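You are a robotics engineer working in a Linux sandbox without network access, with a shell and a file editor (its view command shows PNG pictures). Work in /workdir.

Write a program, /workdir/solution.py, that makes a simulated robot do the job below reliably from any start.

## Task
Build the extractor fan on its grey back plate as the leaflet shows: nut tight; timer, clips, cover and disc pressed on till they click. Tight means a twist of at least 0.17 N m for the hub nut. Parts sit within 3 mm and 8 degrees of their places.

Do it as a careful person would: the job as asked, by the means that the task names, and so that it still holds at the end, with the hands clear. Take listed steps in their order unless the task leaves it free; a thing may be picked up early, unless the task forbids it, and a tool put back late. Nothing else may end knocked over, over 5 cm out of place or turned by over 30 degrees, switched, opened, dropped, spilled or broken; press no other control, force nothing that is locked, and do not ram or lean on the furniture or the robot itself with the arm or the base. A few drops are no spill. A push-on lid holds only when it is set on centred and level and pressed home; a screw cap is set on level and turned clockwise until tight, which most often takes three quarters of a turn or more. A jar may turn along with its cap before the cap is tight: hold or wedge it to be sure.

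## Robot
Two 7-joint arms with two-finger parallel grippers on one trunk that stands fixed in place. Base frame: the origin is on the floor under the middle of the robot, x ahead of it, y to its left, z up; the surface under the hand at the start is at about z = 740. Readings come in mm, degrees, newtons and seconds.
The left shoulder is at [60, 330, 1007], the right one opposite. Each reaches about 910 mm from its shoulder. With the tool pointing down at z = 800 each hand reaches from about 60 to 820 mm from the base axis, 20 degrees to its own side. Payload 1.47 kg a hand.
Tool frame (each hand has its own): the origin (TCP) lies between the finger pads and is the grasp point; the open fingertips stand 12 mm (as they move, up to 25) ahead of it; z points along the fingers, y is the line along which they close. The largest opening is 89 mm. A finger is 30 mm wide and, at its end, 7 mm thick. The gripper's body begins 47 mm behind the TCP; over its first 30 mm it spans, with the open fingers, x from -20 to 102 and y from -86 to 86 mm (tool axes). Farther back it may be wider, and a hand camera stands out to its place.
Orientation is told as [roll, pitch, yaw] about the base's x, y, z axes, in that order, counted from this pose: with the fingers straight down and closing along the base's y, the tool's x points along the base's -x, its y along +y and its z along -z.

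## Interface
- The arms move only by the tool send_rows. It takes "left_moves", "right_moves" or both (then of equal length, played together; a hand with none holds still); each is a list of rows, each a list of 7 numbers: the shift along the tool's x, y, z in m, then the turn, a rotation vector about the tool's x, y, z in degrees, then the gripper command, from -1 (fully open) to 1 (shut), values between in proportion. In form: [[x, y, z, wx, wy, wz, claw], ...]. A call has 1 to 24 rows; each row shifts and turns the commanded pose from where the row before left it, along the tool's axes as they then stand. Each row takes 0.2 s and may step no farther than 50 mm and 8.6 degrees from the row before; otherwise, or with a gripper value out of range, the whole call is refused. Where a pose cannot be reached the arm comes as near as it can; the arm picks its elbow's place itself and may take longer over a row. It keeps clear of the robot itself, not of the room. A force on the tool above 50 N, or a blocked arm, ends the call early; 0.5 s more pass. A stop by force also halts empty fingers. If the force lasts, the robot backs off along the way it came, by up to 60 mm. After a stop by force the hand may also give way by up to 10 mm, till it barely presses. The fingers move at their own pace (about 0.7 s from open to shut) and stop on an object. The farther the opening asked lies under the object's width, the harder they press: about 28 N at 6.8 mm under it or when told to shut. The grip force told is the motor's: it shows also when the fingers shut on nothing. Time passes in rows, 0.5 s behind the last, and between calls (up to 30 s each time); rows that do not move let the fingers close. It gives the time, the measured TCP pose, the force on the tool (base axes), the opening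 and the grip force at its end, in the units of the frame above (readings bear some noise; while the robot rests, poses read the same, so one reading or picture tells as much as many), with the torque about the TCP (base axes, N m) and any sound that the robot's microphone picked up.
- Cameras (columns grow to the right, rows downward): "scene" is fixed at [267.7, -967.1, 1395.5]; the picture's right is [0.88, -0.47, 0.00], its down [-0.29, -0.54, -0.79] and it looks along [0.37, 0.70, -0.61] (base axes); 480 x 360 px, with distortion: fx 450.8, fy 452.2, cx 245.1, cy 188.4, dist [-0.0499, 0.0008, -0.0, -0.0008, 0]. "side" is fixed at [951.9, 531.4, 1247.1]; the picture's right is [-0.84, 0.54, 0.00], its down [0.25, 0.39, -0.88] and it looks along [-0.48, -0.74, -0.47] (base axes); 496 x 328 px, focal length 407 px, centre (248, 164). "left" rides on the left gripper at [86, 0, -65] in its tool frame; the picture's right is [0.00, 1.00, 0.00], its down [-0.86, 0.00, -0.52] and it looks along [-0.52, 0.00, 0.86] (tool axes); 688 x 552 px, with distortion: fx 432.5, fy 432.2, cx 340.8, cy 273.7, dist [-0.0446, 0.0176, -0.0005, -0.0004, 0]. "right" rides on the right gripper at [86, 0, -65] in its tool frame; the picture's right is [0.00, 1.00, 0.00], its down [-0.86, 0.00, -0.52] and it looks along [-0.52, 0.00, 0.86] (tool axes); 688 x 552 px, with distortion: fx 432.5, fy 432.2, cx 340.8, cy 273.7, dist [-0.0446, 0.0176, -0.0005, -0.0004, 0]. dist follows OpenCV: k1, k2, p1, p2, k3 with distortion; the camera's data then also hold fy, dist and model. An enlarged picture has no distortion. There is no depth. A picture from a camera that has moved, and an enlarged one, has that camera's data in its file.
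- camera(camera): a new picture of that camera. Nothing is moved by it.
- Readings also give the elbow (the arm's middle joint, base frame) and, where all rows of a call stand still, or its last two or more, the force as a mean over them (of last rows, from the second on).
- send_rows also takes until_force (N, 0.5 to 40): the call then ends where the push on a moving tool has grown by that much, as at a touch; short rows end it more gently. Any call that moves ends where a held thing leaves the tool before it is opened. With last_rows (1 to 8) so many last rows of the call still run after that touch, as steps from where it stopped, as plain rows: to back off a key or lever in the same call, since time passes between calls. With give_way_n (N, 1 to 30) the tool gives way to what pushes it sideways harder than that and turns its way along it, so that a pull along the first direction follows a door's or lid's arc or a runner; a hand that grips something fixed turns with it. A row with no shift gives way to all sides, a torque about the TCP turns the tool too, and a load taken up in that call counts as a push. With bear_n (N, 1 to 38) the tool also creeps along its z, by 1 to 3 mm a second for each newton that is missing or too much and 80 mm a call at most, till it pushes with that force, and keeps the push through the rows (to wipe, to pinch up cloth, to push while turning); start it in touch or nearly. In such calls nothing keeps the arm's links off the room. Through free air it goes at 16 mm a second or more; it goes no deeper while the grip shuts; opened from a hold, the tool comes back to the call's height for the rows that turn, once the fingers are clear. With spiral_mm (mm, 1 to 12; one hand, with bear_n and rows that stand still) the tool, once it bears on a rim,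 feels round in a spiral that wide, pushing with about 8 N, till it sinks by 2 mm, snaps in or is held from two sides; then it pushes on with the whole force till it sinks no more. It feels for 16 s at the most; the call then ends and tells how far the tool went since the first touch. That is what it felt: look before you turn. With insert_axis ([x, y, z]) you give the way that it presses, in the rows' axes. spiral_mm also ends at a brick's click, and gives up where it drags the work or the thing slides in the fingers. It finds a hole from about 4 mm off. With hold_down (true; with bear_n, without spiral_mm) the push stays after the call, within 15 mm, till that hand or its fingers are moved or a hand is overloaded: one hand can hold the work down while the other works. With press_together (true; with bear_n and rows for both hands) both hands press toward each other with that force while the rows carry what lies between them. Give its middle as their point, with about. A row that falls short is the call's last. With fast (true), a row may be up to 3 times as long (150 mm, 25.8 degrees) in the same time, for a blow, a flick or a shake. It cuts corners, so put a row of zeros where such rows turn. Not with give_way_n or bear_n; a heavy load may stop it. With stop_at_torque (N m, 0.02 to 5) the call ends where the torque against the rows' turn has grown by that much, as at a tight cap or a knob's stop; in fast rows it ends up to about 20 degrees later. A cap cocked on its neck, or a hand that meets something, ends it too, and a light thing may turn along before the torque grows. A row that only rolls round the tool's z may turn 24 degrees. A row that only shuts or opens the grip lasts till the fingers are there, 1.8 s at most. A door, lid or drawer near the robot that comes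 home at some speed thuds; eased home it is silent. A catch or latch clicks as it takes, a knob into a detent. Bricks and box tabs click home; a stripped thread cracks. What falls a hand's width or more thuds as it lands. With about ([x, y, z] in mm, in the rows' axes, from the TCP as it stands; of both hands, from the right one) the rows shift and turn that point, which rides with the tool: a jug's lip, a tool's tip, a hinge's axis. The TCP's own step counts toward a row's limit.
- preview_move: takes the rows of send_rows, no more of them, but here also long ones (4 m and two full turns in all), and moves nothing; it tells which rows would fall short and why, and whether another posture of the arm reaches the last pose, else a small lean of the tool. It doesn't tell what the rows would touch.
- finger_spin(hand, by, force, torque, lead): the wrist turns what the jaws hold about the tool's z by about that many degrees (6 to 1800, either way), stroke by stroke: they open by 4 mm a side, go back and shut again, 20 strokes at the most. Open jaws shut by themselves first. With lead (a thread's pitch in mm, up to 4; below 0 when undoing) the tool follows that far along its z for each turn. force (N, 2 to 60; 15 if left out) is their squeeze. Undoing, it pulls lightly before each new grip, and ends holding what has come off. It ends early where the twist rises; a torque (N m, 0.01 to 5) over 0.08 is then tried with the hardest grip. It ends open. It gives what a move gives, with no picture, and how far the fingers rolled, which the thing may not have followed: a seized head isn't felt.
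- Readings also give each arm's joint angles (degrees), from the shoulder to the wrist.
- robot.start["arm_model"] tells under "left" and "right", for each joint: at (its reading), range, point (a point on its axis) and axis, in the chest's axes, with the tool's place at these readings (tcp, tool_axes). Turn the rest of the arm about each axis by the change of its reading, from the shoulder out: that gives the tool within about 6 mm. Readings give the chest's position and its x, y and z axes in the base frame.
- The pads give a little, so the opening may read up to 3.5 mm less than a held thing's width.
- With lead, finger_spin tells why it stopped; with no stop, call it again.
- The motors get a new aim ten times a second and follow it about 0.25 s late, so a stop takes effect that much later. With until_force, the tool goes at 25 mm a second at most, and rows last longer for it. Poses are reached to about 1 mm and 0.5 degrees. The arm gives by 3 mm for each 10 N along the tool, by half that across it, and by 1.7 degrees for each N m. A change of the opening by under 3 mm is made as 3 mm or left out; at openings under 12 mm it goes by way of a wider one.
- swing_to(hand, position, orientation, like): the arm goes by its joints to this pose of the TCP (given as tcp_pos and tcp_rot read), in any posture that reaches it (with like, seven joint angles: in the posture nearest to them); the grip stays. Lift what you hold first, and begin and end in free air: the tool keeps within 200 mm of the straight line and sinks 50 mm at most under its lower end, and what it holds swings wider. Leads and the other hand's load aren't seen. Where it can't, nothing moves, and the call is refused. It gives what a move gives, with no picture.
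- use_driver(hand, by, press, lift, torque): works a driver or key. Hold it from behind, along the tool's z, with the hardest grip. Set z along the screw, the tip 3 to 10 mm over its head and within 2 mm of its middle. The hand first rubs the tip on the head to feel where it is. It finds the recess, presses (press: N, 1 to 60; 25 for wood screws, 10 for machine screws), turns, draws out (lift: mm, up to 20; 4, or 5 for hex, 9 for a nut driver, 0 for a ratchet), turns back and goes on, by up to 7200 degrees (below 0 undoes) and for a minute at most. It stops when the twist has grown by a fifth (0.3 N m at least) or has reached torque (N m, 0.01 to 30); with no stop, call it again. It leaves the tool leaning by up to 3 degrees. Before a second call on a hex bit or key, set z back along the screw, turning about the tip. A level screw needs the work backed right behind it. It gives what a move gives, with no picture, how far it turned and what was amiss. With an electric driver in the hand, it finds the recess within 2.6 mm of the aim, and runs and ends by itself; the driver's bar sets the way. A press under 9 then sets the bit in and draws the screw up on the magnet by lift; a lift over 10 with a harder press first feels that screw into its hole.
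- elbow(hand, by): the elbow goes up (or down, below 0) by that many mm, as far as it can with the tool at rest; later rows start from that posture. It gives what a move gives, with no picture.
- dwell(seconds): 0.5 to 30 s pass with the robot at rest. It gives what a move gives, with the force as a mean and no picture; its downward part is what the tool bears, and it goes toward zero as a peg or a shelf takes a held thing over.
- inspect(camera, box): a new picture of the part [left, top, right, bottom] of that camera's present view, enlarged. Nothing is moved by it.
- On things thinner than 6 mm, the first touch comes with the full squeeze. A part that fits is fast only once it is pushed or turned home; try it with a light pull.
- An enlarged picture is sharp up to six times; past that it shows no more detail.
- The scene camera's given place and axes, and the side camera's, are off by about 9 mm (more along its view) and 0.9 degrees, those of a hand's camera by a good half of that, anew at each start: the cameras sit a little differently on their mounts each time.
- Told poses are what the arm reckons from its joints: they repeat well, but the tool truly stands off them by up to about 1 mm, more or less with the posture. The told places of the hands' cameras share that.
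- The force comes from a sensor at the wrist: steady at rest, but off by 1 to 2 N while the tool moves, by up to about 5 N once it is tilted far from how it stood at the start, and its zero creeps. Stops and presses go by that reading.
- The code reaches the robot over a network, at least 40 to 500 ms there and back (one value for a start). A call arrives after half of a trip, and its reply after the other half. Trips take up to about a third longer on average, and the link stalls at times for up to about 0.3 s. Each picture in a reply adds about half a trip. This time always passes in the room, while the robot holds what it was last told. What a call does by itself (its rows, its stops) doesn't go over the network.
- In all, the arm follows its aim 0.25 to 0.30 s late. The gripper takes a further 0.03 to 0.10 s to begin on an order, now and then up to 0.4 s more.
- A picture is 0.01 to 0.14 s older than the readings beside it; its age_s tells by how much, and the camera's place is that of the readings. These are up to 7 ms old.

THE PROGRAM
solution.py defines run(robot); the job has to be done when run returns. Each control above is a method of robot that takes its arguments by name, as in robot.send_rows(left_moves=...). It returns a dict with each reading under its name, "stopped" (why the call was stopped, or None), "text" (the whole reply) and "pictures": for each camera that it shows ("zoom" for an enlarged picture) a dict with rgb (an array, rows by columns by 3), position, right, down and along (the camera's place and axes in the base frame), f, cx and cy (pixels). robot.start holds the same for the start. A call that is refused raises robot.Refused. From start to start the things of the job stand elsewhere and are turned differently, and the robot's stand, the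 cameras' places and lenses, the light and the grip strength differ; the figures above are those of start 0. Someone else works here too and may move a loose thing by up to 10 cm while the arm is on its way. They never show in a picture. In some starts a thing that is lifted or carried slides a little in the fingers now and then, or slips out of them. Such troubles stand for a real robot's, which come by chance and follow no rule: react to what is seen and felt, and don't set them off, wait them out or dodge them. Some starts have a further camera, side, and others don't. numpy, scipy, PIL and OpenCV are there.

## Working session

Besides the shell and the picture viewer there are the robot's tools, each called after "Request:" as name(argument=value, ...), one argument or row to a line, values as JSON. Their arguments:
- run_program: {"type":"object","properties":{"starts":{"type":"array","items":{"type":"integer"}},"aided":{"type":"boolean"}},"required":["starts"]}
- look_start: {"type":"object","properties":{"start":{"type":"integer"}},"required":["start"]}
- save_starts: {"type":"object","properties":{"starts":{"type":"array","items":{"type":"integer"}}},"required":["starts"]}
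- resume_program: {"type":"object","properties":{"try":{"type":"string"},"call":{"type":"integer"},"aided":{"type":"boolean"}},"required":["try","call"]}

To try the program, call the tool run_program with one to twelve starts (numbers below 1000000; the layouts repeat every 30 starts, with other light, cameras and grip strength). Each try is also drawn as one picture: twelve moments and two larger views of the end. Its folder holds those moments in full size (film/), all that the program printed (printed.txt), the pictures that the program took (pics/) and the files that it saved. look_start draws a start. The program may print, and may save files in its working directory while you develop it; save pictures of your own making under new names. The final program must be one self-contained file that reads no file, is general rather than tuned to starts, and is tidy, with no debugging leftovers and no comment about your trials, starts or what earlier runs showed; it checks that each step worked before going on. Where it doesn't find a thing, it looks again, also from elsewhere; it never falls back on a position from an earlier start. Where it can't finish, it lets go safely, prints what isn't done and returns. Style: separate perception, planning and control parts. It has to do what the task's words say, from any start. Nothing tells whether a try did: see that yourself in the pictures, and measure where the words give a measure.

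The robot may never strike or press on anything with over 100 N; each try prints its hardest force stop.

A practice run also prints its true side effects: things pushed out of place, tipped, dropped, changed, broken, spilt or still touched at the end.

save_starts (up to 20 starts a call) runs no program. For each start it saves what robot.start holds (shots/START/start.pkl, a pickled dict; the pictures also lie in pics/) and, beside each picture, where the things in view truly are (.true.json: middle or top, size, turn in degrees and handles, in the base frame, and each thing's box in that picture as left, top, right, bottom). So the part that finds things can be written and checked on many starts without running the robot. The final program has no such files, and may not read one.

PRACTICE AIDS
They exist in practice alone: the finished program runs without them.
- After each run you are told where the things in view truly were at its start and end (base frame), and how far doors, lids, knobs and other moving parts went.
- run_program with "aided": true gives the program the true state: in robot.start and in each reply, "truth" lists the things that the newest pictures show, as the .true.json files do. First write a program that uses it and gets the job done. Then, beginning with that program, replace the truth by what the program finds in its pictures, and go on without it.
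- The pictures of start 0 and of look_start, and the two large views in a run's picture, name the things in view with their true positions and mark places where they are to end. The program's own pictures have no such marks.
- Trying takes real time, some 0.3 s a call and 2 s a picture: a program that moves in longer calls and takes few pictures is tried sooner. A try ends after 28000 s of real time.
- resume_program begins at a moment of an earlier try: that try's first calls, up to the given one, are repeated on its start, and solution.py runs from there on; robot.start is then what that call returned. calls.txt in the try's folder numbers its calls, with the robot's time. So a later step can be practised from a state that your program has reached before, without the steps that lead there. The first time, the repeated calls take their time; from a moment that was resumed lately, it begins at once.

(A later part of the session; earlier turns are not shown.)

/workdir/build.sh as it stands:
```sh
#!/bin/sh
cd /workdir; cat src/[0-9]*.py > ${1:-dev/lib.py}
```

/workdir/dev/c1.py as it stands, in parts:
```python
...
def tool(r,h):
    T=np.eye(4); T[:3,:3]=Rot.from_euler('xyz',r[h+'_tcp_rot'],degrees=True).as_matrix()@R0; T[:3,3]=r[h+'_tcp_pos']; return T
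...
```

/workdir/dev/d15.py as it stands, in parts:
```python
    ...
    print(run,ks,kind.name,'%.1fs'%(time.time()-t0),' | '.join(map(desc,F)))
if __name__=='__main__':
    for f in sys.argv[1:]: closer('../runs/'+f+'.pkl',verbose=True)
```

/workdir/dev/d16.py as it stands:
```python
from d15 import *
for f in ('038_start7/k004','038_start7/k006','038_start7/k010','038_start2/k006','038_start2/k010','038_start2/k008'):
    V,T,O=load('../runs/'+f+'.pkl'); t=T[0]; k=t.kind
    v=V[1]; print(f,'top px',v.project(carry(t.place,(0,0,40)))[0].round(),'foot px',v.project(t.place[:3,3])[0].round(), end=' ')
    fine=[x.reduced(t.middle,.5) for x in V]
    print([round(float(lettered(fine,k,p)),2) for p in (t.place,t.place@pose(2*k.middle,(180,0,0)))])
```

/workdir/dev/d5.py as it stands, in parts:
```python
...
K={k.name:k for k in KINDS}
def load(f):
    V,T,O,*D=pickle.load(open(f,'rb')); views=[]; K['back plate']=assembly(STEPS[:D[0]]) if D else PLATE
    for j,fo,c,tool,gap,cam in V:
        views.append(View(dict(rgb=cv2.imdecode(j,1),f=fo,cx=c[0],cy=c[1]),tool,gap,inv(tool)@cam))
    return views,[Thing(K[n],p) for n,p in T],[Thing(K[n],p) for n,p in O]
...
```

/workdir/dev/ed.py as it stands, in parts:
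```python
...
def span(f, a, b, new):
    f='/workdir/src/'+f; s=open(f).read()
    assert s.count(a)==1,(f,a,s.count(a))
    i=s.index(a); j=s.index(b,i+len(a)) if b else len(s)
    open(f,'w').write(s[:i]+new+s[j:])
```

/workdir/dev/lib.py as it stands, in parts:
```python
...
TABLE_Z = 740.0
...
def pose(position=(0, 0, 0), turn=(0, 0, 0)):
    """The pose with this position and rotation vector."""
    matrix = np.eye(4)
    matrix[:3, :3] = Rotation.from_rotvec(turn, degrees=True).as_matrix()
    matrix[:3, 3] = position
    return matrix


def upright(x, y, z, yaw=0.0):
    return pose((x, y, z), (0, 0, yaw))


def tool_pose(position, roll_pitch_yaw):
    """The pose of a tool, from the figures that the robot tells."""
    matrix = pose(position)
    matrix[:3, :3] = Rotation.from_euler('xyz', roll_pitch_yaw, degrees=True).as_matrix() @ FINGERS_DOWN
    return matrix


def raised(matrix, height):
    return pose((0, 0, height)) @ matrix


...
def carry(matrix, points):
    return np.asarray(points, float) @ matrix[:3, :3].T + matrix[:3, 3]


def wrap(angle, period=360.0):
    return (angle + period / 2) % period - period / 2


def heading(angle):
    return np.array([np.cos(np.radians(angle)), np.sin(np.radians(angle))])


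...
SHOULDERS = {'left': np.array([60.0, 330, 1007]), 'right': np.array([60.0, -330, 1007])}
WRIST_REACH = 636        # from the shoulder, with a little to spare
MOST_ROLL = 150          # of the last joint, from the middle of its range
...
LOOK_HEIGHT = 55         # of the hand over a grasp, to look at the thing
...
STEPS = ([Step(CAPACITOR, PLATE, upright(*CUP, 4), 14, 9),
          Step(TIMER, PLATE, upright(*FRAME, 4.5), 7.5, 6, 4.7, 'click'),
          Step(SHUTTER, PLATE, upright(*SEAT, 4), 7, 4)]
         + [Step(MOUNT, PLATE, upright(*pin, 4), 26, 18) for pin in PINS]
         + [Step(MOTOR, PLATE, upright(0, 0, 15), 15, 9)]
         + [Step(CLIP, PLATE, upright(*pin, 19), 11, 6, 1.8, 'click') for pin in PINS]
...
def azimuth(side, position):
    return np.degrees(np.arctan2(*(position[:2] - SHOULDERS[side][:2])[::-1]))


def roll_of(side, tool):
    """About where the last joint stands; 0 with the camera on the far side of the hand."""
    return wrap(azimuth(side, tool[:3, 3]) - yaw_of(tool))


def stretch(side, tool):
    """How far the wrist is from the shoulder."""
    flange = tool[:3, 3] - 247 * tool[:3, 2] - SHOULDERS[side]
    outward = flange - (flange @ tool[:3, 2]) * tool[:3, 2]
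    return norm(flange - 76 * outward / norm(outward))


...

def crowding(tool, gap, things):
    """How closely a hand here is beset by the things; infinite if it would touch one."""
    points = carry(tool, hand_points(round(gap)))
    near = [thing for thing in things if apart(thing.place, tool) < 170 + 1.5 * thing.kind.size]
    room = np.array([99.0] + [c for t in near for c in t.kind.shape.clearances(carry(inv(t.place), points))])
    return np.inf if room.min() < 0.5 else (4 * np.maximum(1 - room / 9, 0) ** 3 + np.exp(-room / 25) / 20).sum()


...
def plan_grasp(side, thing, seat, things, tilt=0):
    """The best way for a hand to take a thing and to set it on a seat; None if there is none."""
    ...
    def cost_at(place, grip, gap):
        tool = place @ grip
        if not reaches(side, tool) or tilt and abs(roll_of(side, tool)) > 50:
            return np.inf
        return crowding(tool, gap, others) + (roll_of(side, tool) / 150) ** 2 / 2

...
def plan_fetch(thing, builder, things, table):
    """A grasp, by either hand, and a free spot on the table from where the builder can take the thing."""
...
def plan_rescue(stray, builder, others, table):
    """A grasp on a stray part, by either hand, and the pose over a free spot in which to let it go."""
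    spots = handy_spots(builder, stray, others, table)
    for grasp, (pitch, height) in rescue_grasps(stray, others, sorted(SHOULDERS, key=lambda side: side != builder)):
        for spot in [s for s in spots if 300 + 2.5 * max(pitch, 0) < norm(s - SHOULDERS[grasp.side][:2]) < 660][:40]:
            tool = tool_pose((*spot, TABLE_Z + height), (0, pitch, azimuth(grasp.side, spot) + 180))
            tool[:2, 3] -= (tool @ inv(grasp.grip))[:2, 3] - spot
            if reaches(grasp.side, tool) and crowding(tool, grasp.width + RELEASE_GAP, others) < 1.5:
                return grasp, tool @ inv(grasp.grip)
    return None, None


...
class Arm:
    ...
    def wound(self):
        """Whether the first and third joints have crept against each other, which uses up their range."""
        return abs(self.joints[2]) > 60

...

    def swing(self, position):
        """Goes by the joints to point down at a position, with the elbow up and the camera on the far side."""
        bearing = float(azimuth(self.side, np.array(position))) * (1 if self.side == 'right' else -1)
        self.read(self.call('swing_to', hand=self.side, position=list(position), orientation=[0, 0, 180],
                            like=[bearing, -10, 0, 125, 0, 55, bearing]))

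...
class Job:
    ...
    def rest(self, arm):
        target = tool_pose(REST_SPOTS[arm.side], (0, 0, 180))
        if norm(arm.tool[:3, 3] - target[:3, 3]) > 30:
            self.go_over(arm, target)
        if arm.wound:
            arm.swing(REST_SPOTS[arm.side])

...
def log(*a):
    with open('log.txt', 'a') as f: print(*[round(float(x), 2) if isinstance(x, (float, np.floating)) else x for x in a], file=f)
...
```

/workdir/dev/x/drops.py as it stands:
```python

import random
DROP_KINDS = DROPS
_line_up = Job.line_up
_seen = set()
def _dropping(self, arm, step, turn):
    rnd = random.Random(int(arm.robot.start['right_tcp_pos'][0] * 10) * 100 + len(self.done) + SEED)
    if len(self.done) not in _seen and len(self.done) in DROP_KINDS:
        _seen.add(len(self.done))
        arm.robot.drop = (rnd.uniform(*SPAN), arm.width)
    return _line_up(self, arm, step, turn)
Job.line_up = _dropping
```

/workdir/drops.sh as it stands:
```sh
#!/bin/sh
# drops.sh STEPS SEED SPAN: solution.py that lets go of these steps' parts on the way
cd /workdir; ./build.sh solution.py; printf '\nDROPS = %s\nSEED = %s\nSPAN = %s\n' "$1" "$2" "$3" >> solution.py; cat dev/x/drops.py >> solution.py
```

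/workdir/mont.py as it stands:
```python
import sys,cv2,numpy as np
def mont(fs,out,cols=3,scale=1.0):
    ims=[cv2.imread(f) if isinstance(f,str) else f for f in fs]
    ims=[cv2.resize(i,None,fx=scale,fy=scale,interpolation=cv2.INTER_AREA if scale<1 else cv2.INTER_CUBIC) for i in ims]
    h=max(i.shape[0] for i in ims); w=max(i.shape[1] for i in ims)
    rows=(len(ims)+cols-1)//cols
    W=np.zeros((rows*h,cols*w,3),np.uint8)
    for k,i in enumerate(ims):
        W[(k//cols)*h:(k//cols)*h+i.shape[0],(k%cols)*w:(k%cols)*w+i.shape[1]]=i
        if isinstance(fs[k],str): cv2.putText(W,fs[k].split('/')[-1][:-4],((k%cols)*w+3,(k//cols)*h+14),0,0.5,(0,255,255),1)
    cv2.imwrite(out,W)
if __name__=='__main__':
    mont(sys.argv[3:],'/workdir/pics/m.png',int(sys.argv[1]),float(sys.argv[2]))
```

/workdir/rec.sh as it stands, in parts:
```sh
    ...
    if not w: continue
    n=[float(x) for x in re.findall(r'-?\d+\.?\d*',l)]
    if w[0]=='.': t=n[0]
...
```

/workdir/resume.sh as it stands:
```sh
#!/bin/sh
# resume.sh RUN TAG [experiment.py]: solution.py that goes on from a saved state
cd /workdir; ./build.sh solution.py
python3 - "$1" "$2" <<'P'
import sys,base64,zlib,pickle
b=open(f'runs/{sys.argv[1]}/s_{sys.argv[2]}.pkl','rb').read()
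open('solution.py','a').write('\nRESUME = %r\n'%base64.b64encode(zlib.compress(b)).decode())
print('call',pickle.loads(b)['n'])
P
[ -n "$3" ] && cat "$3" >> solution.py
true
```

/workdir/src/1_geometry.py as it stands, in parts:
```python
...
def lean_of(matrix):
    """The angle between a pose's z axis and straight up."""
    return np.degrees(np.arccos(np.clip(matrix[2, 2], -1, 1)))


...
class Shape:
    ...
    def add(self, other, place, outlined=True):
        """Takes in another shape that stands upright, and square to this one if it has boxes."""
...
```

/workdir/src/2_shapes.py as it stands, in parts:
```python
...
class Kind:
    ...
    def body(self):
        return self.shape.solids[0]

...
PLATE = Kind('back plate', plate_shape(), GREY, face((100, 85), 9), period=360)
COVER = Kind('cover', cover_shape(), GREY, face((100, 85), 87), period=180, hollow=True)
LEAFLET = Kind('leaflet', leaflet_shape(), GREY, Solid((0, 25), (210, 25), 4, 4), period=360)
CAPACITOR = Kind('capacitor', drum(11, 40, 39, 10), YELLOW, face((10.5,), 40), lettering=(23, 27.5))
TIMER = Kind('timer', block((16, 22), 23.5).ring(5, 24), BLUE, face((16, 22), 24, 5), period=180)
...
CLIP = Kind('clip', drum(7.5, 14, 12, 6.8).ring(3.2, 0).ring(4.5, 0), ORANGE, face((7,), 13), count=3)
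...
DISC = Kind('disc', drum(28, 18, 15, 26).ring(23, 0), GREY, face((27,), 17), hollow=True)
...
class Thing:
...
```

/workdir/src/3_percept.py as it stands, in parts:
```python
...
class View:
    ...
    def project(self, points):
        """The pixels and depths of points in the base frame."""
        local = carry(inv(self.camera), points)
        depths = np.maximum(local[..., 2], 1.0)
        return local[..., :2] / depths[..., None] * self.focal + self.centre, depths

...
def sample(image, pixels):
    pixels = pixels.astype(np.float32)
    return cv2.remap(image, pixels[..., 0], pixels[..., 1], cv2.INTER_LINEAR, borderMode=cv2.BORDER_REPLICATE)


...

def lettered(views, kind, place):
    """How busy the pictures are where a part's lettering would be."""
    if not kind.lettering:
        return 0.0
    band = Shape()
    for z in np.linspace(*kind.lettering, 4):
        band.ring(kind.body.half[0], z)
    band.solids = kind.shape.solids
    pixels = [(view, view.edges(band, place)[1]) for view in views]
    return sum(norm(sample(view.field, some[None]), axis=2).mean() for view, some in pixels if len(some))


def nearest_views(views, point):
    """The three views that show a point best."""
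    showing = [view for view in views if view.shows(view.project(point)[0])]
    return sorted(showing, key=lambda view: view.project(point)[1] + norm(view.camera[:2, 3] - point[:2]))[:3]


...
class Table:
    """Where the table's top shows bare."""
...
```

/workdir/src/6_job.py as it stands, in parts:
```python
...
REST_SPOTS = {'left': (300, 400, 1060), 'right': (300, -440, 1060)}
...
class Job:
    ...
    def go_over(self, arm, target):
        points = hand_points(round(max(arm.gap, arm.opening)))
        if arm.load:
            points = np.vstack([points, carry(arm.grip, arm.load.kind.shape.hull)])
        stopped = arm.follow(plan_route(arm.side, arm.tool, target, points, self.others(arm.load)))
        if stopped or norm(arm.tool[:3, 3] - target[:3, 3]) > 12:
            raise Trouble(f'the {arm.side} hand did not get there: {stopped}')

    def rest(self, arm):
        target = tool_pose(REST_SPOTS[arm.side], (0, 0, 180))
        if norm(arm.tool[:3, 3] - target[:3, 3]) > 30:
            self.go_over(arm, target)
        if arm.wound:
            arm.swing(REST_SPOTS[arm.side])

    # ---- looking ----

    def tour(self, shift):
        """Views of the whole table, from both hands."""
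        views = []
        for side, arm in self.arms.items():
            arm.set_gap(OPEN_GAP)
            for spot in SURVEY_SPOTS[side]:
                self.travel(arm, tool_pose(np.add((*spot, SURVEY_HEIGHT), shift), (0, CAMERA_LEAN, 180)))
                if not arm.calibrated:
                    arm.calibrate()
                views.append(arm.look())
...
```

```bash
cd /workdir; for r in 038_start7 038_start2; do echo $r; grep -E '^(   \.|rescue)' runs/$r/log.txt | awk '/^rescue/{n=1;print "R";next} n>0&&n<14{n++;print}' | sed 's/  */ /g; s/\[ /[/g; s/ F \[.* j / /' | awk 'NR<58' | grep -E '^R|57\.|5[67]\.[0-9] -|3[01]\.[0-9] -?1[0-9][0-9]' | cut -c1-90; done; python3 - <<'P'
import pickle,glob
d=pickle.load(open(glob.glob('/workdir/shots/*/start.pkl')[0],'rb'))
m=d['arm_model']; print(m.keys()); 
import json; print(json.dumps(m['right'],default=lambda x:x.tolist())[:1800])
P
```

```text
038_start7
R
 . 176.1 r [317.5 -161.6 1009.7] [0. 30.9 -146.9] [39 -63 -5 166 -8 46 6]
 . 179.2 r [318.1 -295.3 1009.8] [-0.3 30.9 -172.3] [18 -79 -9 170 -14 58 10]
 . 180.6 r [318.2 -295.1 1009.9] [-0.3 30.9 -172.2] [18 -79 -8 170 -14 58 10]
R
 . 235.3 r [513.7 -146. 797.5] [0. 57. -157.9] [69 19 -44 144 175 35 -162]
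 . 237.8 r [514.7 -146.4 777.3] [-0.2 57.1 -158.1] [78 28 -51 144 173 39 -152] stopped in 
 . 239.4 r [513.6 -145.8 777.2] [-0.2 57.1 -158.1] [78 28 -51 144 173 39 -152]
 . 241.3 r [513.4 -146.2 832. ] [-0.3 57.1 -158.2] [98 24 -71 145 166 31 -145]
R
 . 299.8 r [530.9 -142.3 826.2] [0.2 -24.1 147.1] [-7 31 25 102 6 66 46]
 . 301.5 r [530.9 -143.2 809.8] [0.1 -24.1 147.1] [-7 33 25 102 5 64 46]
 . 304.2 r [530.9 -143. 770.9] [0.1 -24.1 147.1] [-6 37 24 103 4 59 46]
 . 305.7 r [530.8 -143.1 771.1] [0.1 -24.1 147.1] [-6 37 24 103 4 59 46]
 . 307.4 r [530.6 -143.5 796.7] [0.1 -24.1 147.1] [-6 34 24 103 5 62 46]
 . 313.2 r [538.1 -136.9 787.7] [0.3 57.1 -157.5] [-13 22 32 138 -175 34 164]
 . 315.8 r [538.3 -137.1 765.6] [0.2 57.1 -157.6] [-17 28 36 138 -175 38 159] stopped in r
 . 317.4 r [538.5 -137.3 765.6] [0.3 57.1 -157.6] [-17 28 36 138 -175 38 159]
 . 319.1 r [537.8 -137.5 820.9] [0.3 57. -157.6] [-35 22 54 139 -170 30 153]
R
 . 377.4 r [514.9 -177.7 869.4] [0.2 -20.2 -157.1] [-158 -63 170 42 -173 -95 173] right ha
 . 386.5 r [510.2 -146.8 1009.2] [-0.1 30.8 -157.9] [-88 -30 84 109 -128 -52 136]
 . 387.9 r [510.3 -146.9 1009.2] [-0.1 30.8 -157.9] [-88 -30 84 109 -128 -52 136]
 . 397.1 r [507.4 -285.5 1010.2] [0.3 31.1 -174.4] [-87 -24 71 116 -136 -47 140]
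 . 398.6 r [507.5 -285.9 1010.2] [0.2 31.1 -174.4] [-87 -24 71 116 -136 -47 140]
 . 411.6 r [578.8 -118. 979.4] [-0.3 31.1 -158. ] [-112 -36 107 94 -124 -52 138]
 . 413.0 r [578.7 -118.2 979.4] [-0.3 31.1 -158.1] [-112 -36 106 94 -124 -52 138]
 . 423.4 r [511.2 -146.2 980.2] [0. 30.7 -157.9] [-90 -26 90 112 -130 -46 136]
R
038_start2
R
 . 138.6 r [530.8 -135.4 826.1] [0.2 -24.1 -85.8] [52 27 -23 108 -13 58 -56]
 . 140.8 r [530.5 -135.9 786.8] [0.2 -24.1 -85.8] [50 31 -22 109 -13 53 -55]
 . 142.1 r [531.1 -135.1 787.1] [0.2 -24.1 -85.9] [50 32 -22 109 -13 53 -55]
 . 143.3 r [531.3 -135.5 812.1] [0.2 -24.1 -85.8] [50 29 -22 108 -14 56 -56]
 . 152.3 r [452.1 -58.6 787.2] [-0.2 56.9 -145.6] [124 65 -71 149 164 47 -103]
 . 154.5 r [452.2 -57.6 766.5] [-0.2 56.8 -145.7] [122 66 -67 148 168 47 -106] stopped in 
 . 155.7 r [452.9 -57.9 766.5] [-0.2 56.8 -145.6] [121 66 -67 148 168 48 -106]
 . 157.2 r [452.6 -58.9 821.3] [-0.3 56.8 -145.7] [127 60 -78 150 157 44 -103]
R
 . 222.2 r [439.9 -67.7 791.9] [-0.1 57.1 -145.4] [70 44 -36 157 -8 -71 27]
 . 224.3 r [440.6 -67.4 771.5] [0. 57. -145.4] [68 49 -34 154 -6 -74 28] stopped in row 8 
 . 225.6 r [439.7 -67.3 771.2] [0. 57. -145.4] [68 49 -34 154 -6 -74 28]
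 . 227.0 r [439.1 -67.2 825.9] [0.1 57. -145.3] [72 34 -39 160 -10 -65 23]
 . 230.1 r [417.8 -82.9 1009.6] [0. 31.1 -145.4] [-3 -34 36 147 36 35 -26]
 . 231.2 r [417.8 -83. 1009.8] [0. 31.1 -145.3] [-3 -34 36 147 36 34 -27]
 . 233.6 r [411.8 -222.5 1009.9] [-0.1 31.1 -162.9] [-10 -49 25 157 34 40 -25]
R
 . 265.3 r [449.9 -57. 809.8] [-0.1 -24.3 -89.9] [10 31 37 108 -37 70 -24]
 . 275.6 r [457. -54.9 788.4] [0.1 57.1 -145.5] [9 41 27 153 6 -68 -19]
 . 277.7 r [456.8 -55.2 766.3] [0.1 57.1 -145.4] [10 46 25 150 5 -71 -20] stopped in row 8
 . 278.9 r [456.7 -55.2 766.3] [0.1 57.1 -145.4] [10 46 25 150 5 -71 -20]
 . 280.4 r [456.3 -55.6 820.8] [0.1 57. -145.5] [8 32 29 156 8 -63 -17]
 . 290.3 l [420. -32.4 1010. ] [0.1 31.1 134.7] [39 -12 6 135 3 26 -2]
 . 291.4 l [419.9 -32. 1010. ] [0.1 31.1 134.8] [39 -12 6 136 3 26 -2]
R
 . 348.4 l [460.9 -31.4 830.3] [-0.2 57. 137.8] [-18 72 75 141 28 -69 -76]
dict_keys(['left', 'right'])
{"at": [79.32, -33.15, -47.71, 125.58, -24.32, 79.14, -138.47], "range": [[-175.0, 175.0], [-116.0, 118.0], [-175.0, 175.0], [-3.0, 181.0], [-175.0, 175.0], [-95.0, 178.0], [-175.0, 175.0]], "point": [[60.0, -330.0, 0.0], [60.0, -330.0, 0.0], [30.3, -487.4, 245.3], [74.0, -465.6, 264.6], [356.8, -257.5, 269.6], [356.8, -257.5, 269.6], [413.7, -207.1, 172.7]], "axis": [[0.0, 0.0, 1.0], [-0.9827, 0.1853, 0.0], [-0.1013, -0.5374, 0.8372], [-0.5465, 0.7333, 0.4045], [0.735, 0.6515, -0.1879], [-0.6633, 0.7484, 0.0], [0.0004, 0.0003, -1.0]], "slides": [false, false, false, false, false, false, false], "tcp": [413.8, -207.0, 22.9], "tool_axes": [[-1.0, -0.0004, -0.0004], [-0.0004, 1.0, 0.0003], [0.0004, 0.0003, -1.0]]}
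```

```bash
cd /workdir/dev; cat > d17.py <<'P'
import sys,glob,re; sys.path.insert(0,'..')
from lib import *
def wrist_of(side, tool):
    flange = tool[:3, 3] - 247 * tool[:3, 2] - SHOULDERS[side]
    outward = flange - (flange @ tool[:3, 2]) * tool[:3, 2]
    return flange - 76 * outward / norm(outward)
def wrist_angles(side, tool):
    wrist = wrist_of(side, tool); d=norm(wrist)
    dip = np.degrees(np.arccos(np.clip((351 ** 2 + d * d - 298 ** 2) / (2 * 351 * d),-1,1)) - np.arcsin(wrist[2] / d)) + 12.75
    forearm = upright(0, 0, 0, np.degrees(np.arctan2(wrist[1], wrist[0]))) @ pose(turn=(0, 90 + dip, 0))
    a = Rotation.from_matrix(forearm[:3, :3].T @ tool[:3, :3]).as_euler('ZYZ', degrees=True)
    return a[0],a[1],wrap(a[2]-180)
if __name__=='__main__':
    R=[]
    for f in glob.glob('../runs/0[23]*/log.txt'):
        for l in open(f):
            if l.startswith('   .') and ' j [' in l:
                n=[float(x) for x in re.findall(r'-?\d+\.?\d*',l[4:l.index(']',l.index(' j ['))])]
                s='right' if l.split()[2]=='r' else 'left'; T=tool_pose(n[1:4],n[4:7]); j=n[-7:]
                if len(n)==20: R.append((*wrist_angles(s,T),*j[4:],j[2],roll_of(s,T),n[5],norm(wrist_of(s,T)),int(f[8:11])))
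    R=np.array(R); print(len(R))
    for lo,hi in ((0,10),(10,30),(30,60)):
        m=(abs(R[:,6])>=lo)&(abs(R[:,6])<hi)&(R[:,10]<37); d=wrap(R[m,3:6]-R[m,:3]); print(lo,hi,m.sum(),d.mean(0).round(1),np.percentile(abs(d),[50,95,100],axis=0).round().tolist())
    m=(R[:,10]<37); print('est j6 min',np.percentile(R[m,1],[0,.1,1,5]).round(),'true',np.percentile(R[m,4],[0,.1,1,5]).round(),'j5',np.percentile(abs(R[m,3]),[95,99,100]),'j7',np.percentile(abs(R[m,5]),[95,99,100]))
    for r in R[m][np.argsort(R[m,1])[:400:40]]: print(r.round())
P
python3 d17.py
```

```text
3836
0 10 997 [ 2.  -1.7  0.8] [[1.0, 0.0, 1.0], [7.0, 1.0, 23.0], [178.0, 124.0, 180.0]]
10 30 1772 [ 0.6  0.3 -0.4] [[7.0, 0.0, 5.0], [18.0, 2.0, 17.0], [176.0, 123.0, 170.0]]
30 60 615 [-6.1  1.7 10.5] [[22.0, 2.0, 15.0], [60.0, 9.0, 109.0], [179.0, 121.0, 178.0]]
est j6 min [ 2.  2. 14. 24.] true [-70. -70.   3.  24.] j5 [ 27.  46. 115.] j7 [120. 135. 158.]
[ 37.   2. -38.  -2.   2.  -1.  30.  -2.  45. 388.  34.]
[  3.  15.  -9. -13.  15.   3. -20.  -5.  11. 198.  29.]
[  0.  22.  26.  -1.  22.  27.  -4.  27.  -0. 223.  28.]
[ -0.  23. -15.  -1.  23. -15.  36. -15.   0. 260.  34.]
[ -0.  24.   9.  25.  26.  -7.  28.   9.  -0. 148.  34.]
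[  0.  25.  -4.   0.  25.   4.  -5.  -3.   0. 269.  36.]
[ -0.  26.  -1.  -1.  26.   0.  10.  -1.   0. 285.  28.]
[ -1.  28. -50.   4.  28. -54.  10. -52.  -1. 215.  36.]
[ -2.  28. -82.   0.  28. -84. -15. -84.  -1. 303.  36.]
[ -2.  29. -82.   0.  29. -84. -15. -84.  -1. 305.  36.]
```

```bash
cd /workdir; python3 - <<'P'
import sys; sys.path.insert(0,'dev'); from ed import *
span('4_plan.py','def stretch(side','def crowding','''def wrist_posture(side, tool):
    """How far the wrist is from the shoulder, and where its three joints stand while the elbow is up."""
    flange = tool[:3, 3] - 247 * tool[:3, 2] - SHOULDERS[side]
    outward = flange - (flange @ tool[:3, 2]) * tool[:3, 2]
    wrist = flange - 76 * outward / norm(outward)
    stretch = norm(wrist)
    bend = np.arccos(min((FOREARM ** 2 + stretch ** 2 - UPPER_ARM ** 2) / (2 * FOREARM * stretch), 1))
    dip = np.degrees(bend - np.arcsin(wrist[2] / stretch)) + 12.75
    hand = inv(upright(0, 0, 0, azimuth(side, SHOULDERS[side] + wrist)) @ pose(turn=(0, 90 + dip, 0))) @ tool
    return stretch, *np.degrees(np.arctan2([hand[1, 2], norm(hand[:2, 2]), hand[2, 1]], hand[(0, 2, 2), (2, 2, 0)]))


def reaches(side, tool):
    """Whether a hand gets to this pose and over it, short of its joints' ends and without its wrist flipping over."""
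    for height in (0, LOOK_HEIGHT + 20):
        stretch, swivel, bend, roll = wrist_posture(side, raised(tool, height))
        if not (110 < stretch < WRIST_REACH and abs(swivel) < 120 and bend > 12 and abs(roll) < MOST_ROLL + 5):
            return False
    return abs(roll_of(side, tool)) <= MOST_ROLL and tool[0, 3] > 150


''')
sub('4_plan.py',
 ("WRIST_REACH = 636 ", "UPPER_ARM, FOREARM = 298, 351\nWRIST_REACH = 636 "),
 ("if not reaches(side, tool) or tilt and abs(roll_of(side, tool)) > 50:", "if not reaches(side, tool):"),
 ("""        for spot in [s for s in spots if 300 + 2.5 * max(pitch, 0) < norm(s - SHOULDERS[grasp.side][:2]) < 660][:40]:
            tool = tool_pose((*spot, TABLE_Z + height), (0, pitch, azimuth(grasp.side, spot) + 180))
""","""        way = np.copysign(1, roll_of(grasp.side, stray.place @ grasp.grip))
        near = [spot for spot in spots if 300 < norm(spot - SHOULDERS[grasp.side][:2]) < 660][:40]
        for spot, roll in itertools.product(near, (90, 70) if pitch > 9 else (0, 45, 90)):
            tool = tool_pose((*spot, TABLE_Z + height), (0, pitch, azimuth(grasp.side, spot) + 180 - way * roll))
"""))
span('3_percept.py','def lettered','def nearest_views','''def lettered(views, kind, place):
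    """How much ink the pictures show where a part's lettering would be."""
    ink, ways = 0.0, heading(np.arange(0, 360, 3)).T
    for view in views if kind.lettering else ():
        eye = carry(inv(place), view.camera[:3, 3]) - kind.middle
        facing = kind.body.half[0] * ways[ways @ eye[:2] > 0.25 * norm(eye)]
        if len(facing):
            points = [np.c_[facing, np.full(len(facing), z)] for z in np.linspace(*kind.lettering, 16)]
            brightness = sample(view.tints, view.project(carry(place, points))[0])[..., 2]
            ink += np.maximum(np.minimum(brightness[0], brightness[-1]) - brightness - 0.1, 0).sum() / 200
    return ink


''')
sub('2_shapes.py',("lettering=(23, 27.5)","lettering=(20.5, 30)"))
sub('5_control.py',
 ('''"""Whether the first and third joints have crept against each other, which uses up their range."""
        return abs(self.joints[2]) > 60''','''"""Whether the first and third joints have crept against each other, or the wrist has flipped over."""
        return abs(self.joints[2]) > 60 or self.joints[5] < 0 or abs(self.joints[4]) > 130'''),
 ('''    def swing(self, position):
        """Goes by the joints to point down at a position, with the elbow up and the camera on the far side."""''','''    def swing(self, position, pitch=0):
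        """Goes by the joints to a position, with the elbow up and the camera on the far side."""'''),
 ("orientation=[0, 0, 180],\n                            like=[bearing, -10, 0, 125, 0, 55, bearing]))","orientation=[0, pitch, 180],\n                            like=[bearing, -10, 0, 125, 0, 55 - pitch, bearing]))"))
P
./build.sh; cd dev; python3 d16.py; cat > d18.py <<'P'
from d17 import *
import lib
for a in [((450,-60,770),(0,57,-145)),((450,-60,770),(0,57,125)),((450,-60,770),(0,57,-55)),((550,-300,770),(0,57,90)),((550,-300,770),(0,57,110)),((400,-300,770),(0,57,110)),((400,-300,770),(0,0,110))]:
    T=tool_pose(*a); print(a,np.round(lib.wrist_posture('right',T)),np.round(wrist_angles('right',T)),round(roll_of('right',T)),reaches('right',T))
P
python3 d18.py; grep -l plan_fetch *.py
```

```text
038_start7/k004 top px [440. 289.] foot px [238. 272.] [0.88, 0.0]
038_start7/k006 top px [257. 278.] foot px [429. 269.] [0.0, 0.91]
038_start7/k010 top px [347. 187.] foot px [349. 365.] [0.49, 0.0]
038_start2/k006 top px [261. 256.] foot px [428. 293.] [0.58, 0.0]
038_start2/k010 top px [427. 296.] foot px [260. 256.] [0.4, 0.0]
038_start2/k008 top px [343. 277.] foot px [345. 276.] [0.0, 0.06]
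((450, -60, 770), (0, 57, -145)) [ 280. -180.   71.  180.] [-180.   71. -180.] 0 False
((450, -60, 770), (0, 57, 125)) [ 453.  -54.   71. -155.] [-54.  71. 155.] 90 True
((450, -60, 770), (0, 57, -55)) [455.  53.  71. 155.] [  53.   71. -155.] -90 True
((550, -300, 770), (0, 57, 90)) [ 481.  -51.   74. -153.] [-51.  74. 153.] 94 True
((550, -300, 770), (0, 57, 110)) [ 410.  -70.   62. -158.] [-70.  62. 158.] 74 False
((400, -300, 770), (0, 57, 110)) [ 290.  -64.   60. -172.] [-64.  60. 172.] 75 False
((400, -300, 770), (0, 0, 110)) [266.  -0.  24. -75.] [ 0. 24. 75.] 75 True
d4.py
lib.py
```

```bash
cd /workdir; python3 - <<'P'
import sys; sys.path.insert(0,'dev'); from ed import *
sub('4_plan.py',("abs(roll) < MOST_ROLL + 5","abs(roll) < 160"),("(90, 70) if pitch > 9","(90, 110) if pitch > 9"))
sub('3_percept.py',("- 0.1, 0).sum() / 200","- 0.1, 0).sum() / 20"))
sub('6_job.py',("""        if arm.wound:
            arm.swing(REST_SPOTS[arm.side])

""","""        if arm.wound:
            self.unwind(arm)

    def unwind(self, arm):
        \"\"\"Swings a resting arm into its usual posture. A wrist that has flipped over is stretched out for that.\"\"\"
        spot = REST_SPOTS[arm.side]
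        try:
            arm.swing(spot)
        except Trouble:
            self.go_over(arm, tool_pose(np.add(spot, (150, 0, 20)), (0, 60, 180)))
            arm.swing(np.add(spot, (150, 0, 20)).tolist(), 60)
            self.go_over(arm, tool_pose(spot, (0, 0, 180)))

"""))
P
./build.sh; cd dev; cat d4.py; cat ../runs/038_start2/calls.txt | tail -12; ls ../runs/038_start2/s_*
```

```text
from d3 import *
import lib
# planner over all layouts, from the true places
class T:
    room=np.zeros((336,191)); STEP=4; REGION=Table.REGION; free_spots=Table.free_spots
T=T(); T.room[20:-30,60:170]=99
for i in range(30):
    t0=time.time(); things=[Thing(NAME[x['name']],tplace(x)) for x in truth(i) if x['name'] in NAME]
    for x in truth(i):
        if x['name'] not in NAME: things.append(Thing(LEAFLET,upright(*x['centre'][:2],740,x['yaw'])@pose((0,-96,0))))
    get=lambda k:[t for t in things if t.kind is k]; done=[]; s=''
    for st in STEPS:
        L=[t for t in get(st.kind) if t not in done]
        if not L or not get(st.base): s+=' ?'; continue
        th=L[0]; seat=get(st.base)[0].place@st.seat; g=plan_grasp('right',th,seat,things)
        if not g:
            f,spot=plan_fetch(th,'right',things,T)
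            if not f: s+=f' NO-{th.kind.name}{th.place[:2,3]}'; continue
            s+=f' [{f.side[0]}{lean_of(f.grip):.0f}]'; th.place=spot; g=plan_grasp('right',th,seat,things)
            if not g: s+=f' NOSEAT-{th.kind.name}'; continue
        s+=f' {g.cost:.1f}'+('o' if abs(inv(g.grip)[0,3])>1 else ''); th.place=seat@upright(0,0,0,g.turn); done.append(th)
    print(i,f'{time.time()-t0:.0f}s',s,flush=True)
    if i==int(sys.argv[1]): break
159 330.0 s send_rows
160 331.2 s send_rows
161 333.4 s send_rows
162 334.6 s send_rows
163 335.8 s send_rows
164 341.6 s send_rows
165 343.6 s send_rows
166 345.8 s send_rows
167 346.9 s send_rows
168 348.4 s send_rows
169 353.3 s send_rows
170 359.2 s swing_to
../runs/038_start2/s_0_35.pkl
```

```bash
cd /workdir/dev; cat > d19.py <<'P'
from d5 import *
import time
st=pickle.load(open(glob.glob('../runs/036_start13/s_0_*.pkl')[0],'rb')); table=Table.__new__(Table); table.room=st['room'].astype(float)
things=[Thing(K[n],p) for n,p in st['things']]; things=[t for t in things if t.kind in (PLATE,COVER,DISC)]
plate=[t for t in things if t.kind is PLATE][0]
for kind,step in ((CLIP,STEPS[7]),(TIMER,STEPS[1])):
  for x in (790,760,730,700,670,640,230,190,160):
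    s=''
    for y in range(-150,451,75):
        t=Thing(kind,upright(x,y,740,20)); t0=time.time()
        g=plan_grasp('right',t,plate.place@step.seat,things+[t])
        if g: s+='   ok '; continue
        f,spot=plan_fetch(t,'right',things+[t],table)
        s+=' %s%02d%s '%(f.side[0],180-lean_of(f.grip)+.1,'%2d'%(roll_of(f.side,spot@upright(0,0,0,f.turn)@f.grip)/10)) if f else '  --  '
    print(kind.name,x,s,flush=True)
P
time python3 d19.py
```

```text
clip 790  r12 0  r22 2  r32 1  l22 2  l12 0  l12 0  l12 0  l12 0  l12 1 
clip 760  r12 0  r12 0  r22 2  l12 0  l12 0  l00 0  l00 0  l00 0  l00 0 
clip 730    ok  r12 0  r12 0  l12 0  l00 0  l00 0  l00 0  l00 0  l00 0 
clip 700    ok    ok  r12 0  l00 0  l00 0  l00 0  l00 0  l00 0  l00 0 
clip 670    ok    ok    ok  l00 0  l00 0  l00 0  l00 0  l00 0  l00 0 
clip 640    ok    ok    ok    ok  l00 0  l00 0  l00 0  l00 0  l00 0 
clip 230    ok    ok    ok    ok    ok    ok    ok  r12 0  l00 0 
clip 190    ok    ok    ok    ok    ok    ok    ok  r12 0  l12-5 
clip 160    ok    ok    ok    ok    ok    ok    ok  r12 0  l12-4 
timer 790  r12 0   --   l42 4  l22-3  l22-3  l12-2  l12-2  l12-1  l12-1 
timer 760  r12 0  r12 0  l32 4  l12-4  l12-3  l00-2  l00-2  l00-1  l00-1 
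timer 730    ok  r12 0  r12 0  l12-4  l00-3  l00-2  l00-2  l00-1  l00 0 
timer 700    ok    ok  r12 0  l00-4  l00-3  l00-2  l00-2  l00-1  l00 0 
timer 670    ok    ok    ok  l00-4  l00-3  l00-2  l00-2  l00-1  l00 0 
timer 640    ok    ok    ok    ok  l00-3  l00-3  l00-2  l00-1  l00 0 
timer 230    ok    ok    ok    ok    ok    ok    ok  r12-3  l00 1 
timer 190    ok    ok    ok    ok    ok    ok    ok  r12-3  l12-6 
timer 160    ok    ok    ok    ok    ok    ok    ok  r12-2  l12-6 
real	0m36.821s
user	0m36.958s
sys	0m0.044s
```

```bash
cd /workdir; cat > dev/x/unw.py <<'P'

def experiment(job):
    job.rest(job.arms['left']); job.rest(job.arms['right'])
    print([a.joints for a in job.arms.values()])
P
./resume.sh 038_start2 0_35 dev/x/unw.py
```

```text
call 35
```

Request:
resume_program(
  try="038_start2",
  call=169,
)

```text
start 2: the program ran to its end; ended at 370 s after 5 calls; force stops 0; side effects: none; picture: runs/039_start2/film.png
truly, at the start (base frame, mm): fan back plate middle [467.0, -213.0, 755.0], turned 4.0 degrees; motor mount middle [585.0, 137.0, 745.0], turned -56.0 degrees; motor mount middle [499.0, 226.0, 745.0], turned 22.0 degrees; motor mount middle [521.0, -76.0, 745.0], turned 98.0 degrees; fan motor middle [583.0, 21.0, 773.0], turned 148.0 degrees; impeller middle [485.0, 316.0, 753.0], turned 165.0 degrees; draught shutter middle [298.0, 217.0, 750.0], turned 35.0 degrees; capacitor middle [481.0, -60.0, 760.0], turned 122.0 degrees; push clip middle [421.0, 55.0, 747.0], turned -82.0 degrees; push clip middle [557.0, -70.0, 747.0], turned -123.0 degrees; push clip middle [321.0, 153.0, 747.0], turned -100.0 degrees; hub nut middle [393.0, 123.0, 746.0], turned -19.0 degrees; timer module middle [645.0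, 183.0, 752.0], turned -168.0 degrees; grille cover middle [609.0, -530.0, 791.0], turned 102.0 degrees; trim disc middle [408.0, -429.0, 749.0], turned 99.0 degrees; leaflet middle [783.0, -41.0, 873.0], turned -92.0 degrees
truly, at the end (base frame, mm): fan back plate middle [467.0, -213.0, 755.0], turned 4.0 degrees; motor mount middle [585.0, 137.0, 745.0], turned -56.0 degrees; motor mount middle [499.0, 226.0, 745.0], turned 22.0 degrees; motor mount middle [521.0, -76.0, 745.0], turned 98.0 degrees; fan motor middle [583.0, 21.0, 773.0], turned 148.0 degrees; impeller middle [485.0, 316.0, 753.0], turned 165.0 degrees; draught shutter middle [298.0, 217.0, 750.0], turned 35.0 degrees; capacitor middle [471.0, -40.0, 760.0], turned 98.0 degrees; push clip middle [421.0, 55.0, 747.0], turned -82.0 degrees; push clip middle [557.0, -70.0, 747.0], turned -123.0 degrees; hub nut middle [393.0, 123.0, 746.0], turned -19.0 degrees; timer module middle [645.0, 183.0, 752.0], turned -168.0 degrees; grille cover middle [609.0, -530.0, 791.0], turned 102.0 degrees; trim disc middle [408.0, -429.0, 749.0], turned 99.0 degrees
[[-29.5, -46.3, 8.7, 138.5, 6.2, 87.4, -23.6], [-23.3, -42.5, -0.9, 137.3, -0.6, 85.3, -23.8]]
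```

```bash
cd /workdir; ./drops.sh "range(14)" 0 "(0.3, 0.9)"
```

```text
(no output)
```

Request:
run_program(
  starts=[7,2],
)

```text
start 7: the program ran to its end; ended at 1110 s after 427 calls; force stops 0; side effects: none; picture: runs/040_start7/film.png
truly, at the start (base frame, mm): fan back plate middle [557.0, -284.0, 755.0], turned 172.0 degrees; motor mount middle [268.0, 248.0, 745.0], turned -137.0 degrees; motor mount middle [468.0, -149.0, 745.0], turned 152.0 degrees; motor mount middle [424.0, 60.0, 745.0], turned -46.0 degrees; fan motor middle [357.0, -241.0, 773.0], turned -176.0 degrees; impeller middle [451.0, -47.0, 753.0], turned 74.0 degrees; draught shutter middle [263.0, -175.0, 750.0], turned 173.0 degrees; capacitor middle [358.0, -123.0, 760.0], turned -159.0 degrees; push clip middle [265.0, -241.0, 747.0], turned 35.0 degrees; push clip middle [460.0, 175.0, 747.0], turned -47.0 degrees; push clip middle [384.0, 233.0, 747.0], turned -73.0 degrees; hub nut middle [299.0, -92.0, 746.0], turned -177.0 degrees; timer module middle [448.0, 239.0, 752.0], turned -10.0 degrees; grille cover middle [444.0, -557.0, 791.0], turned -65.0 degrees; trim disc middle [353.0, -365.0, 749.0], turned -166.0 degrees
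truly, at the end (base frame, mm): fan back plate middle [556.0, -284.0, 755.0], turned 173.0 degrees; motor mount middle [468.0, -149.0, 745.0], turned 152.0 degrees; motor mount middle [424.0, 60.0, 745.0], turned -46.0 degrees; fan motor middle [357.0, -242.0, 773.0], turned -176.0 degrees; impeller middle [451.0, -47.0, 753.0], turned 74.0 degrees; draught shutter middle [589.0, -138.0, 750.0], turned -116.0 degrees; capacitor middle [483.0, -325.0, 764.0], turned -160.0 degrees; push clip middle [265.0, -241.0, 747.0], turned 35.0 degrees; push clip middle [460.0, 175.0, 747.0], turned -47.0 degrees; hub nut middle [299.0, -92.0, 746.0], turned -177.0 degrees; timer module middle [492.0, -230.0, 756.0], turned -7.0 degrees; grille cover middle [444.0, -557.0, 791.0], turned -65.0 degrees; trim disc middle [353.0, -365.0, 749.0], turned -166.0 degrees
Stopped: no hand can get at the shutter.
Not done: shutter, mount, mount, mount, motor, clip, clip, clip, impeller, nut, cover, disc

start 2: the program ran to its end; ended at 2492 s after 1242 calls; force stops 0; side effects: none; picture: runs/040_start2/film.png
truly, at the start (base frame, mm): fan back plate middle [467.0, -213.0, 755.0], turned 4.0 degrees; motor mount middle [585.0, 137.0, 745.0], turned -56.0 degrees; motor mount middle [499.0, 226.0, 745.0], turned 22.0 degrees; motor mount middle [521.0, -76.0, 745.0], turned 98.0 degrees; fan motor middle [583.0, 21.0, 773.0], turned 148.0 degrees; impeller middle [485.0, 316.0, 753.0], turned 165.0 degrees; draught shutter middle [298.0, 217.0, 750.0], turned 35.0 degrees; capacitor middle [481.0, -60.0, 760.0], turned 122.0 degrees; push clip middle [421.0, 55.0, 747.0], turned -82.0 degrees; push clip middle [557.0, -70.0, 747.0], turned -123.0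 degrees; push clip middle [321.0, 153.0, 747.0], turned -100.0 degrees; hub nut middle [393.0, 123.0, 746.0], turned -19.0 degrees; timer module middle [645.0, 183.0, 752.0], turned -168.0 degrees; grille cover middle [609.0, -530.0, 791.0], turned 102.0 degrees; trim disc middle [408.0, -429.0, 749.0], turned 99.0 degrees; leaflet middle [783.0, -41.0, 873.0], turned -92.0 degrees
truly, at the end (base frame, mm): fan back plate middle [465.0, -213.0, 755.0], turned 4.0 degrees; motor mount middle [442.0, -181.0, 749.0], turned -70.0 degrees; motor mount middle [509.0, -4.0, 747.0], turned -34.0 degrees; motor mount middle [505.0, -211.0, 749.0], turned -126.0 degrees; fan motor middle [583.0, 21.0, 773.0], turned 148.0 degrees; impeller middle [485.0, 316.0, 753.0], turned 165.0 degrees; draught shutter middle [404.0, -217.0, 754.0], turned 5.0 degrees; capacitor middle [530.0, -159.0, 764.0], turned 84.0 degrees; push clip middle [421.0, 55.0, 747.0], turned -82.0 degrees; push clip middle [557.0, -70.0, 747.0], turned -123.0 degrees; push clip middle [321.0, 153.0, 747.0], turned -100.0 degrees; hub nut middle [393.0, 123.0, 746.0], turned -19.0 degrees; timer module middle [538.0, -253.0, 756.0], turned -176.0 degrees; grille cover middle [609.0, -530.0, 791.0], turned 102.0 degrees; trim disc middle [408.0, -429.0, 749.0], turned 99.0 degrees
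Stopped: the left hand did not get there: None.
Not done: mount, motor, clip, clip, clip, impeller, nut, cover, disc
```

```bash
cd /workdir; ./rec.sh 040
```

```text
## /workdir/runs/040_start2 Stopped: the left hand did not get there: None. Not done: mount, motor, clip, clip, clip, impeller, nut, cover, disc 
 |capac@52
  DROP !!slip!! g[(533,-158,753,0.72),(515,-136,781,0.41)] C[(533,-159,754,L26,0.68)]k4 R(right c0.3 w22 s12 lean1 pitch24) g[(449,-59,740,0.62),(449,-59,780,0.84)] C[(449,-58,740,L2,0.49)]k6 C[(449,-58,741,L1,0.57)]k7 |capac@201 |timer@224
  DROP !!slip!! g[(482,-80,740,0.79),(482,-80,741,0.86)] C[(482,-81,741,L1,0.77),(483,-68,764,L94,0.46)]k16 |timer@297 |shutt@344
  DROP !!slip!! g[(365,-66,740,0.75),(365,-66,740,0.76)] C[(365,-67,740,L0,0.68)]k24 |shutt@400 |mount@431
  DROP !!slip!! g[(499,-159,745,0.86),(554,-241,756,0.63)] C[(498,-160,745,L0,0.61),(499,-162,745,L33,0.32)]k32 R(left c3.0 w16 s12 lean0 pitch0) g[(490,-78,740,0.82),(490,-78,740,0.84)] C[(489,-79,740,L0,0.63)]k34 |mount@553 |mount@584
  DROP !!slip!! g[(515,-19,740,0.77),(556,-254,758,0.77)] C[(568,-265,777,L73,0.32)]k42 C[(514,-20,740,L0,0.61)]k43 |mount@649 |mount@682
  DROP !!slip!! g[(509,-2,740,0.38),(540,-156,775,0.74)] C[(544,-158,782,L66,0.36)]k51 C[(505,-210,755,L0,0.41),(505,-203,756,L36,0.3)]k52 g[(508,-4,740,0.36),(556,-252,755,0.77)] C[(558,-246,762,L68,0.35),(565,-240,768,L78,0.33)]k54 C[(556,-268,778,L76,0.32),(569,-266,778,L73,0.31)]k55 C[(553,-236,775,L74,0.32),(568,-239,777,L75,0.31)]k56 g[(508,-4,739,0.35),(556,-252,755,0.82)] C[]k58 C[]k59 g[(508,-4,739,0.34),(554,-258,761,0.67)] C[(386,-290,759,L70,0.41),(368,-271,755,L87,0.33)]k61 g[(508,-4,740,0.37),(184,-379,747,0.66)] C[(176,-391,746,L64,0.4)]k63 C[(176,295,745,L61,0.48),(176,276,745,L61,0.48)]k64 !!the left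 hand did not get there: None!! g[(509,-3,740,0.35),(540,-155,774,0.71)] C[]k66 C[(505,-210,752,L1,0.4)]k67 C[(381,-216,761,L84,0.32),(380,-207,769,L88,0.32)]k68 g[(508,-4,739,0.38),(556,-253,755,0.81)] C[(568,-266,777,L73,0.34),(565,-243,770,L80,0.33)]k70 g[(508,-4,739,0.36),(557,-257,756,0.78)] C[(564,-266,756,L76,0.42),(557,-268,775,L67,0.3)]k72 g[(508,-3,739,0.33),(554,-253,761,0.66)] C[(387,-290,757,L68,0.37)]k74 C[]k75 g[(508,-3,740,0.34),(185,-379,746,0.7)] C[(176,-391,743,L61,0.48)]k77 C[(176,276,744,L61,0.46),(193,277,746,L65,0.41)]k78 !!the left hand did not get there: None!! g[(509,-2,739,0.4),(503,-205,753,0.62)] C[(505,-211,755,L0,0.42),(505,-217,754,L30,0.31)]k80 C[]k81 C[]k82 g[(508,-4,739,0.39),(554,-255,763,0.63)] C[(569,-266,778,L73,0.31)]k84 C[(564,-265,756,L78,0.41),(568,-266,777,L73,0.33)]k85 C[(382,-216,759,L87,0.33),(382,-198,763,L69,0.32)]k86 g[(508,-4,740,0.37),(555,-244,760,0.67)] C[(553,-237,776,L67,0.4)]k88 C[(563,-266,755,L75,0.45),(552,-285,761,L88,0.39)]k89 g[(508,-4,740,0.37),(565,-259,761,0.67)] C[(569,-266,778,L72,0.32),(555,-268,774,L74,0.3)]k91 g[(508,-4,740,0.36),(185,285,746,0.67)] C[(176,273,743,L60,0.44),(192,276,746,L66,0.39)]k93 !!the left hand did not get there: None!! g[(508,-3,740,0.41),(542,-155,766,0.68)] C[]k95 C[(382,-216,762,L88,0.36),(367,-220,773,L81,0.35)]k96 C[(505,-211,755,L0,0.43)]k97 g[(508,-4,740,0.38),(554,-247,759,0.72)] C[(553,-237,776,L68,0.41),(567,-237,778,L73,0.32)]k99 C[(568,-265,776,L73,0.33)]k100 C[(381,-216,773,L89,0.36),(384,-233,775,L87,0.34)]k101 g[(508,-4,740,0.35),(554,-247,759,0.72)] C[(553,-236,776,L68,0.39)]k103 C[(553,-237,775,L67,0.37)]k104 g[(508,-3,740,0.34),(553,-246,761,0.62)] g[(508,-4,740,0.36),(185,287,746,0.65)] C[(176,283,744,L61,0.45),(176,275,744,L61,0.44)]k107 C[(367,-215,774,L81,0.38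)]k108 !!the left hand did not get there: None!! g[(508,-3,740,0.39),(540,-155,774,0.74)] C[(554,-153,747,L77,0.39)]k110 C[(504,-210,755,L0,0.41)]k111 g[(508,-3,740,0.38),(557,-257,754,0.74)] C[]k113 C[(557,-237,761,L67,0.35),(553,-237,774,L74,0.32)]k114 C[(382,-217,760,L88,0.36),(367,-217,775,L81,0.34)]k115 g[(508,-4,740,0.35),(556,-256,756,0.75)] g[(508,-3,739,0.35),(555,-259,761,0.61)] g[(508,-4,740,0.38),(184,-378,747,0.67)] C[(176,-390,745,L64,0.38)]k119 !!the left hand did not get there: None!! end@2491
## /workdir/runs/040_start7 Stopped: no hand can get at the shutter. Not done: shutter, mount, mount, mount, motor, clip, clip, clip, impeller, nut, cover, disc 
 |capac@67
  DROP !!slip!! g[] g[(440,-233,749,0.68),(428,-232,751,0.42)] C[(441,-234,749,L88,0.68),(438,-234,742,L54,0.42)]k5 R(left c2.7 w22 s12 lean6 pitch57) !!the fingers met something on the way to the capacitor!! g[(441,-234,751,0.81),(421,-230,749,0.46)] C[(441,-234,749,L88,0.71),(440,-233,773,L124,0.4)]k7 R(left c2.6 w22 s12 lean6 pitch57) !!the fingers met something on the way to the capacitor!! g[(442,-234,750,0.75),(421,-230,749,0.48)] C[(441,-234,749,L88,0.6),(440,-233,772,L123,0.4)]k9 R(left c2.7 w22 s12 lean7 pitch57) g[(389,-140,739,0.67),(389,-139,778,0.87)] C[(389,-139,740,L1,0.6)]k11 |capac@358 |timer@396
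  DROP !!slip!! g[(500,-163,740,0.78),(499,-163,740,0.8)] C[(500,-164,741,L1,0.77)]k19 |timer@459 |shutt@521
  DROP !!slip!! g[(710,-289,775,0.84),(703,-235,790,0.71)] C[(712,-288,807,L87,0.48)]k27 C[]k28 C[(732,-159,794,L29,0.31)]k29 g[(710,-280,774,0.8),(707,-87,772,0.7)] C[(710,-86,771,L77,0.44),(738,-118,796,L17,0.3)]k31 g[(512,-275,766,0.8),(704,-39,780,0.75)] C[(512,-276,766,L91,0.61)]k33 R(right c1.5 w46 s12 lean22 pitch57) g[(588,-137,739,0.69),(588,-136,758,0.88)] C[(588,-137,760,L178,0.61)]k35 !!no hand can get at the shutter!! g[(588,-137,739,0.66),(588,-137,759,0.81)] C[(588,-137,760,L178,0.61)]k37 !!no hand can get at the shutter!! g[(588,-136,739,0.68),(588,-136,758,0.86)] C[(588,-138,760,L178,0.6)]k39 !!no hand can get at the shutter!! g[(588,-137,739,0.68),(588,-136,758,0.83)] C[(588,-137,759,L176,0.63)]k41 !!no hand can get at the shutter!! g[(588,-137,739,0.69),(588,-136,759,0.83)] C[(588,-137,760,L177,0.51)]k43 !!no hand can get at the shutter!! end@1110
```

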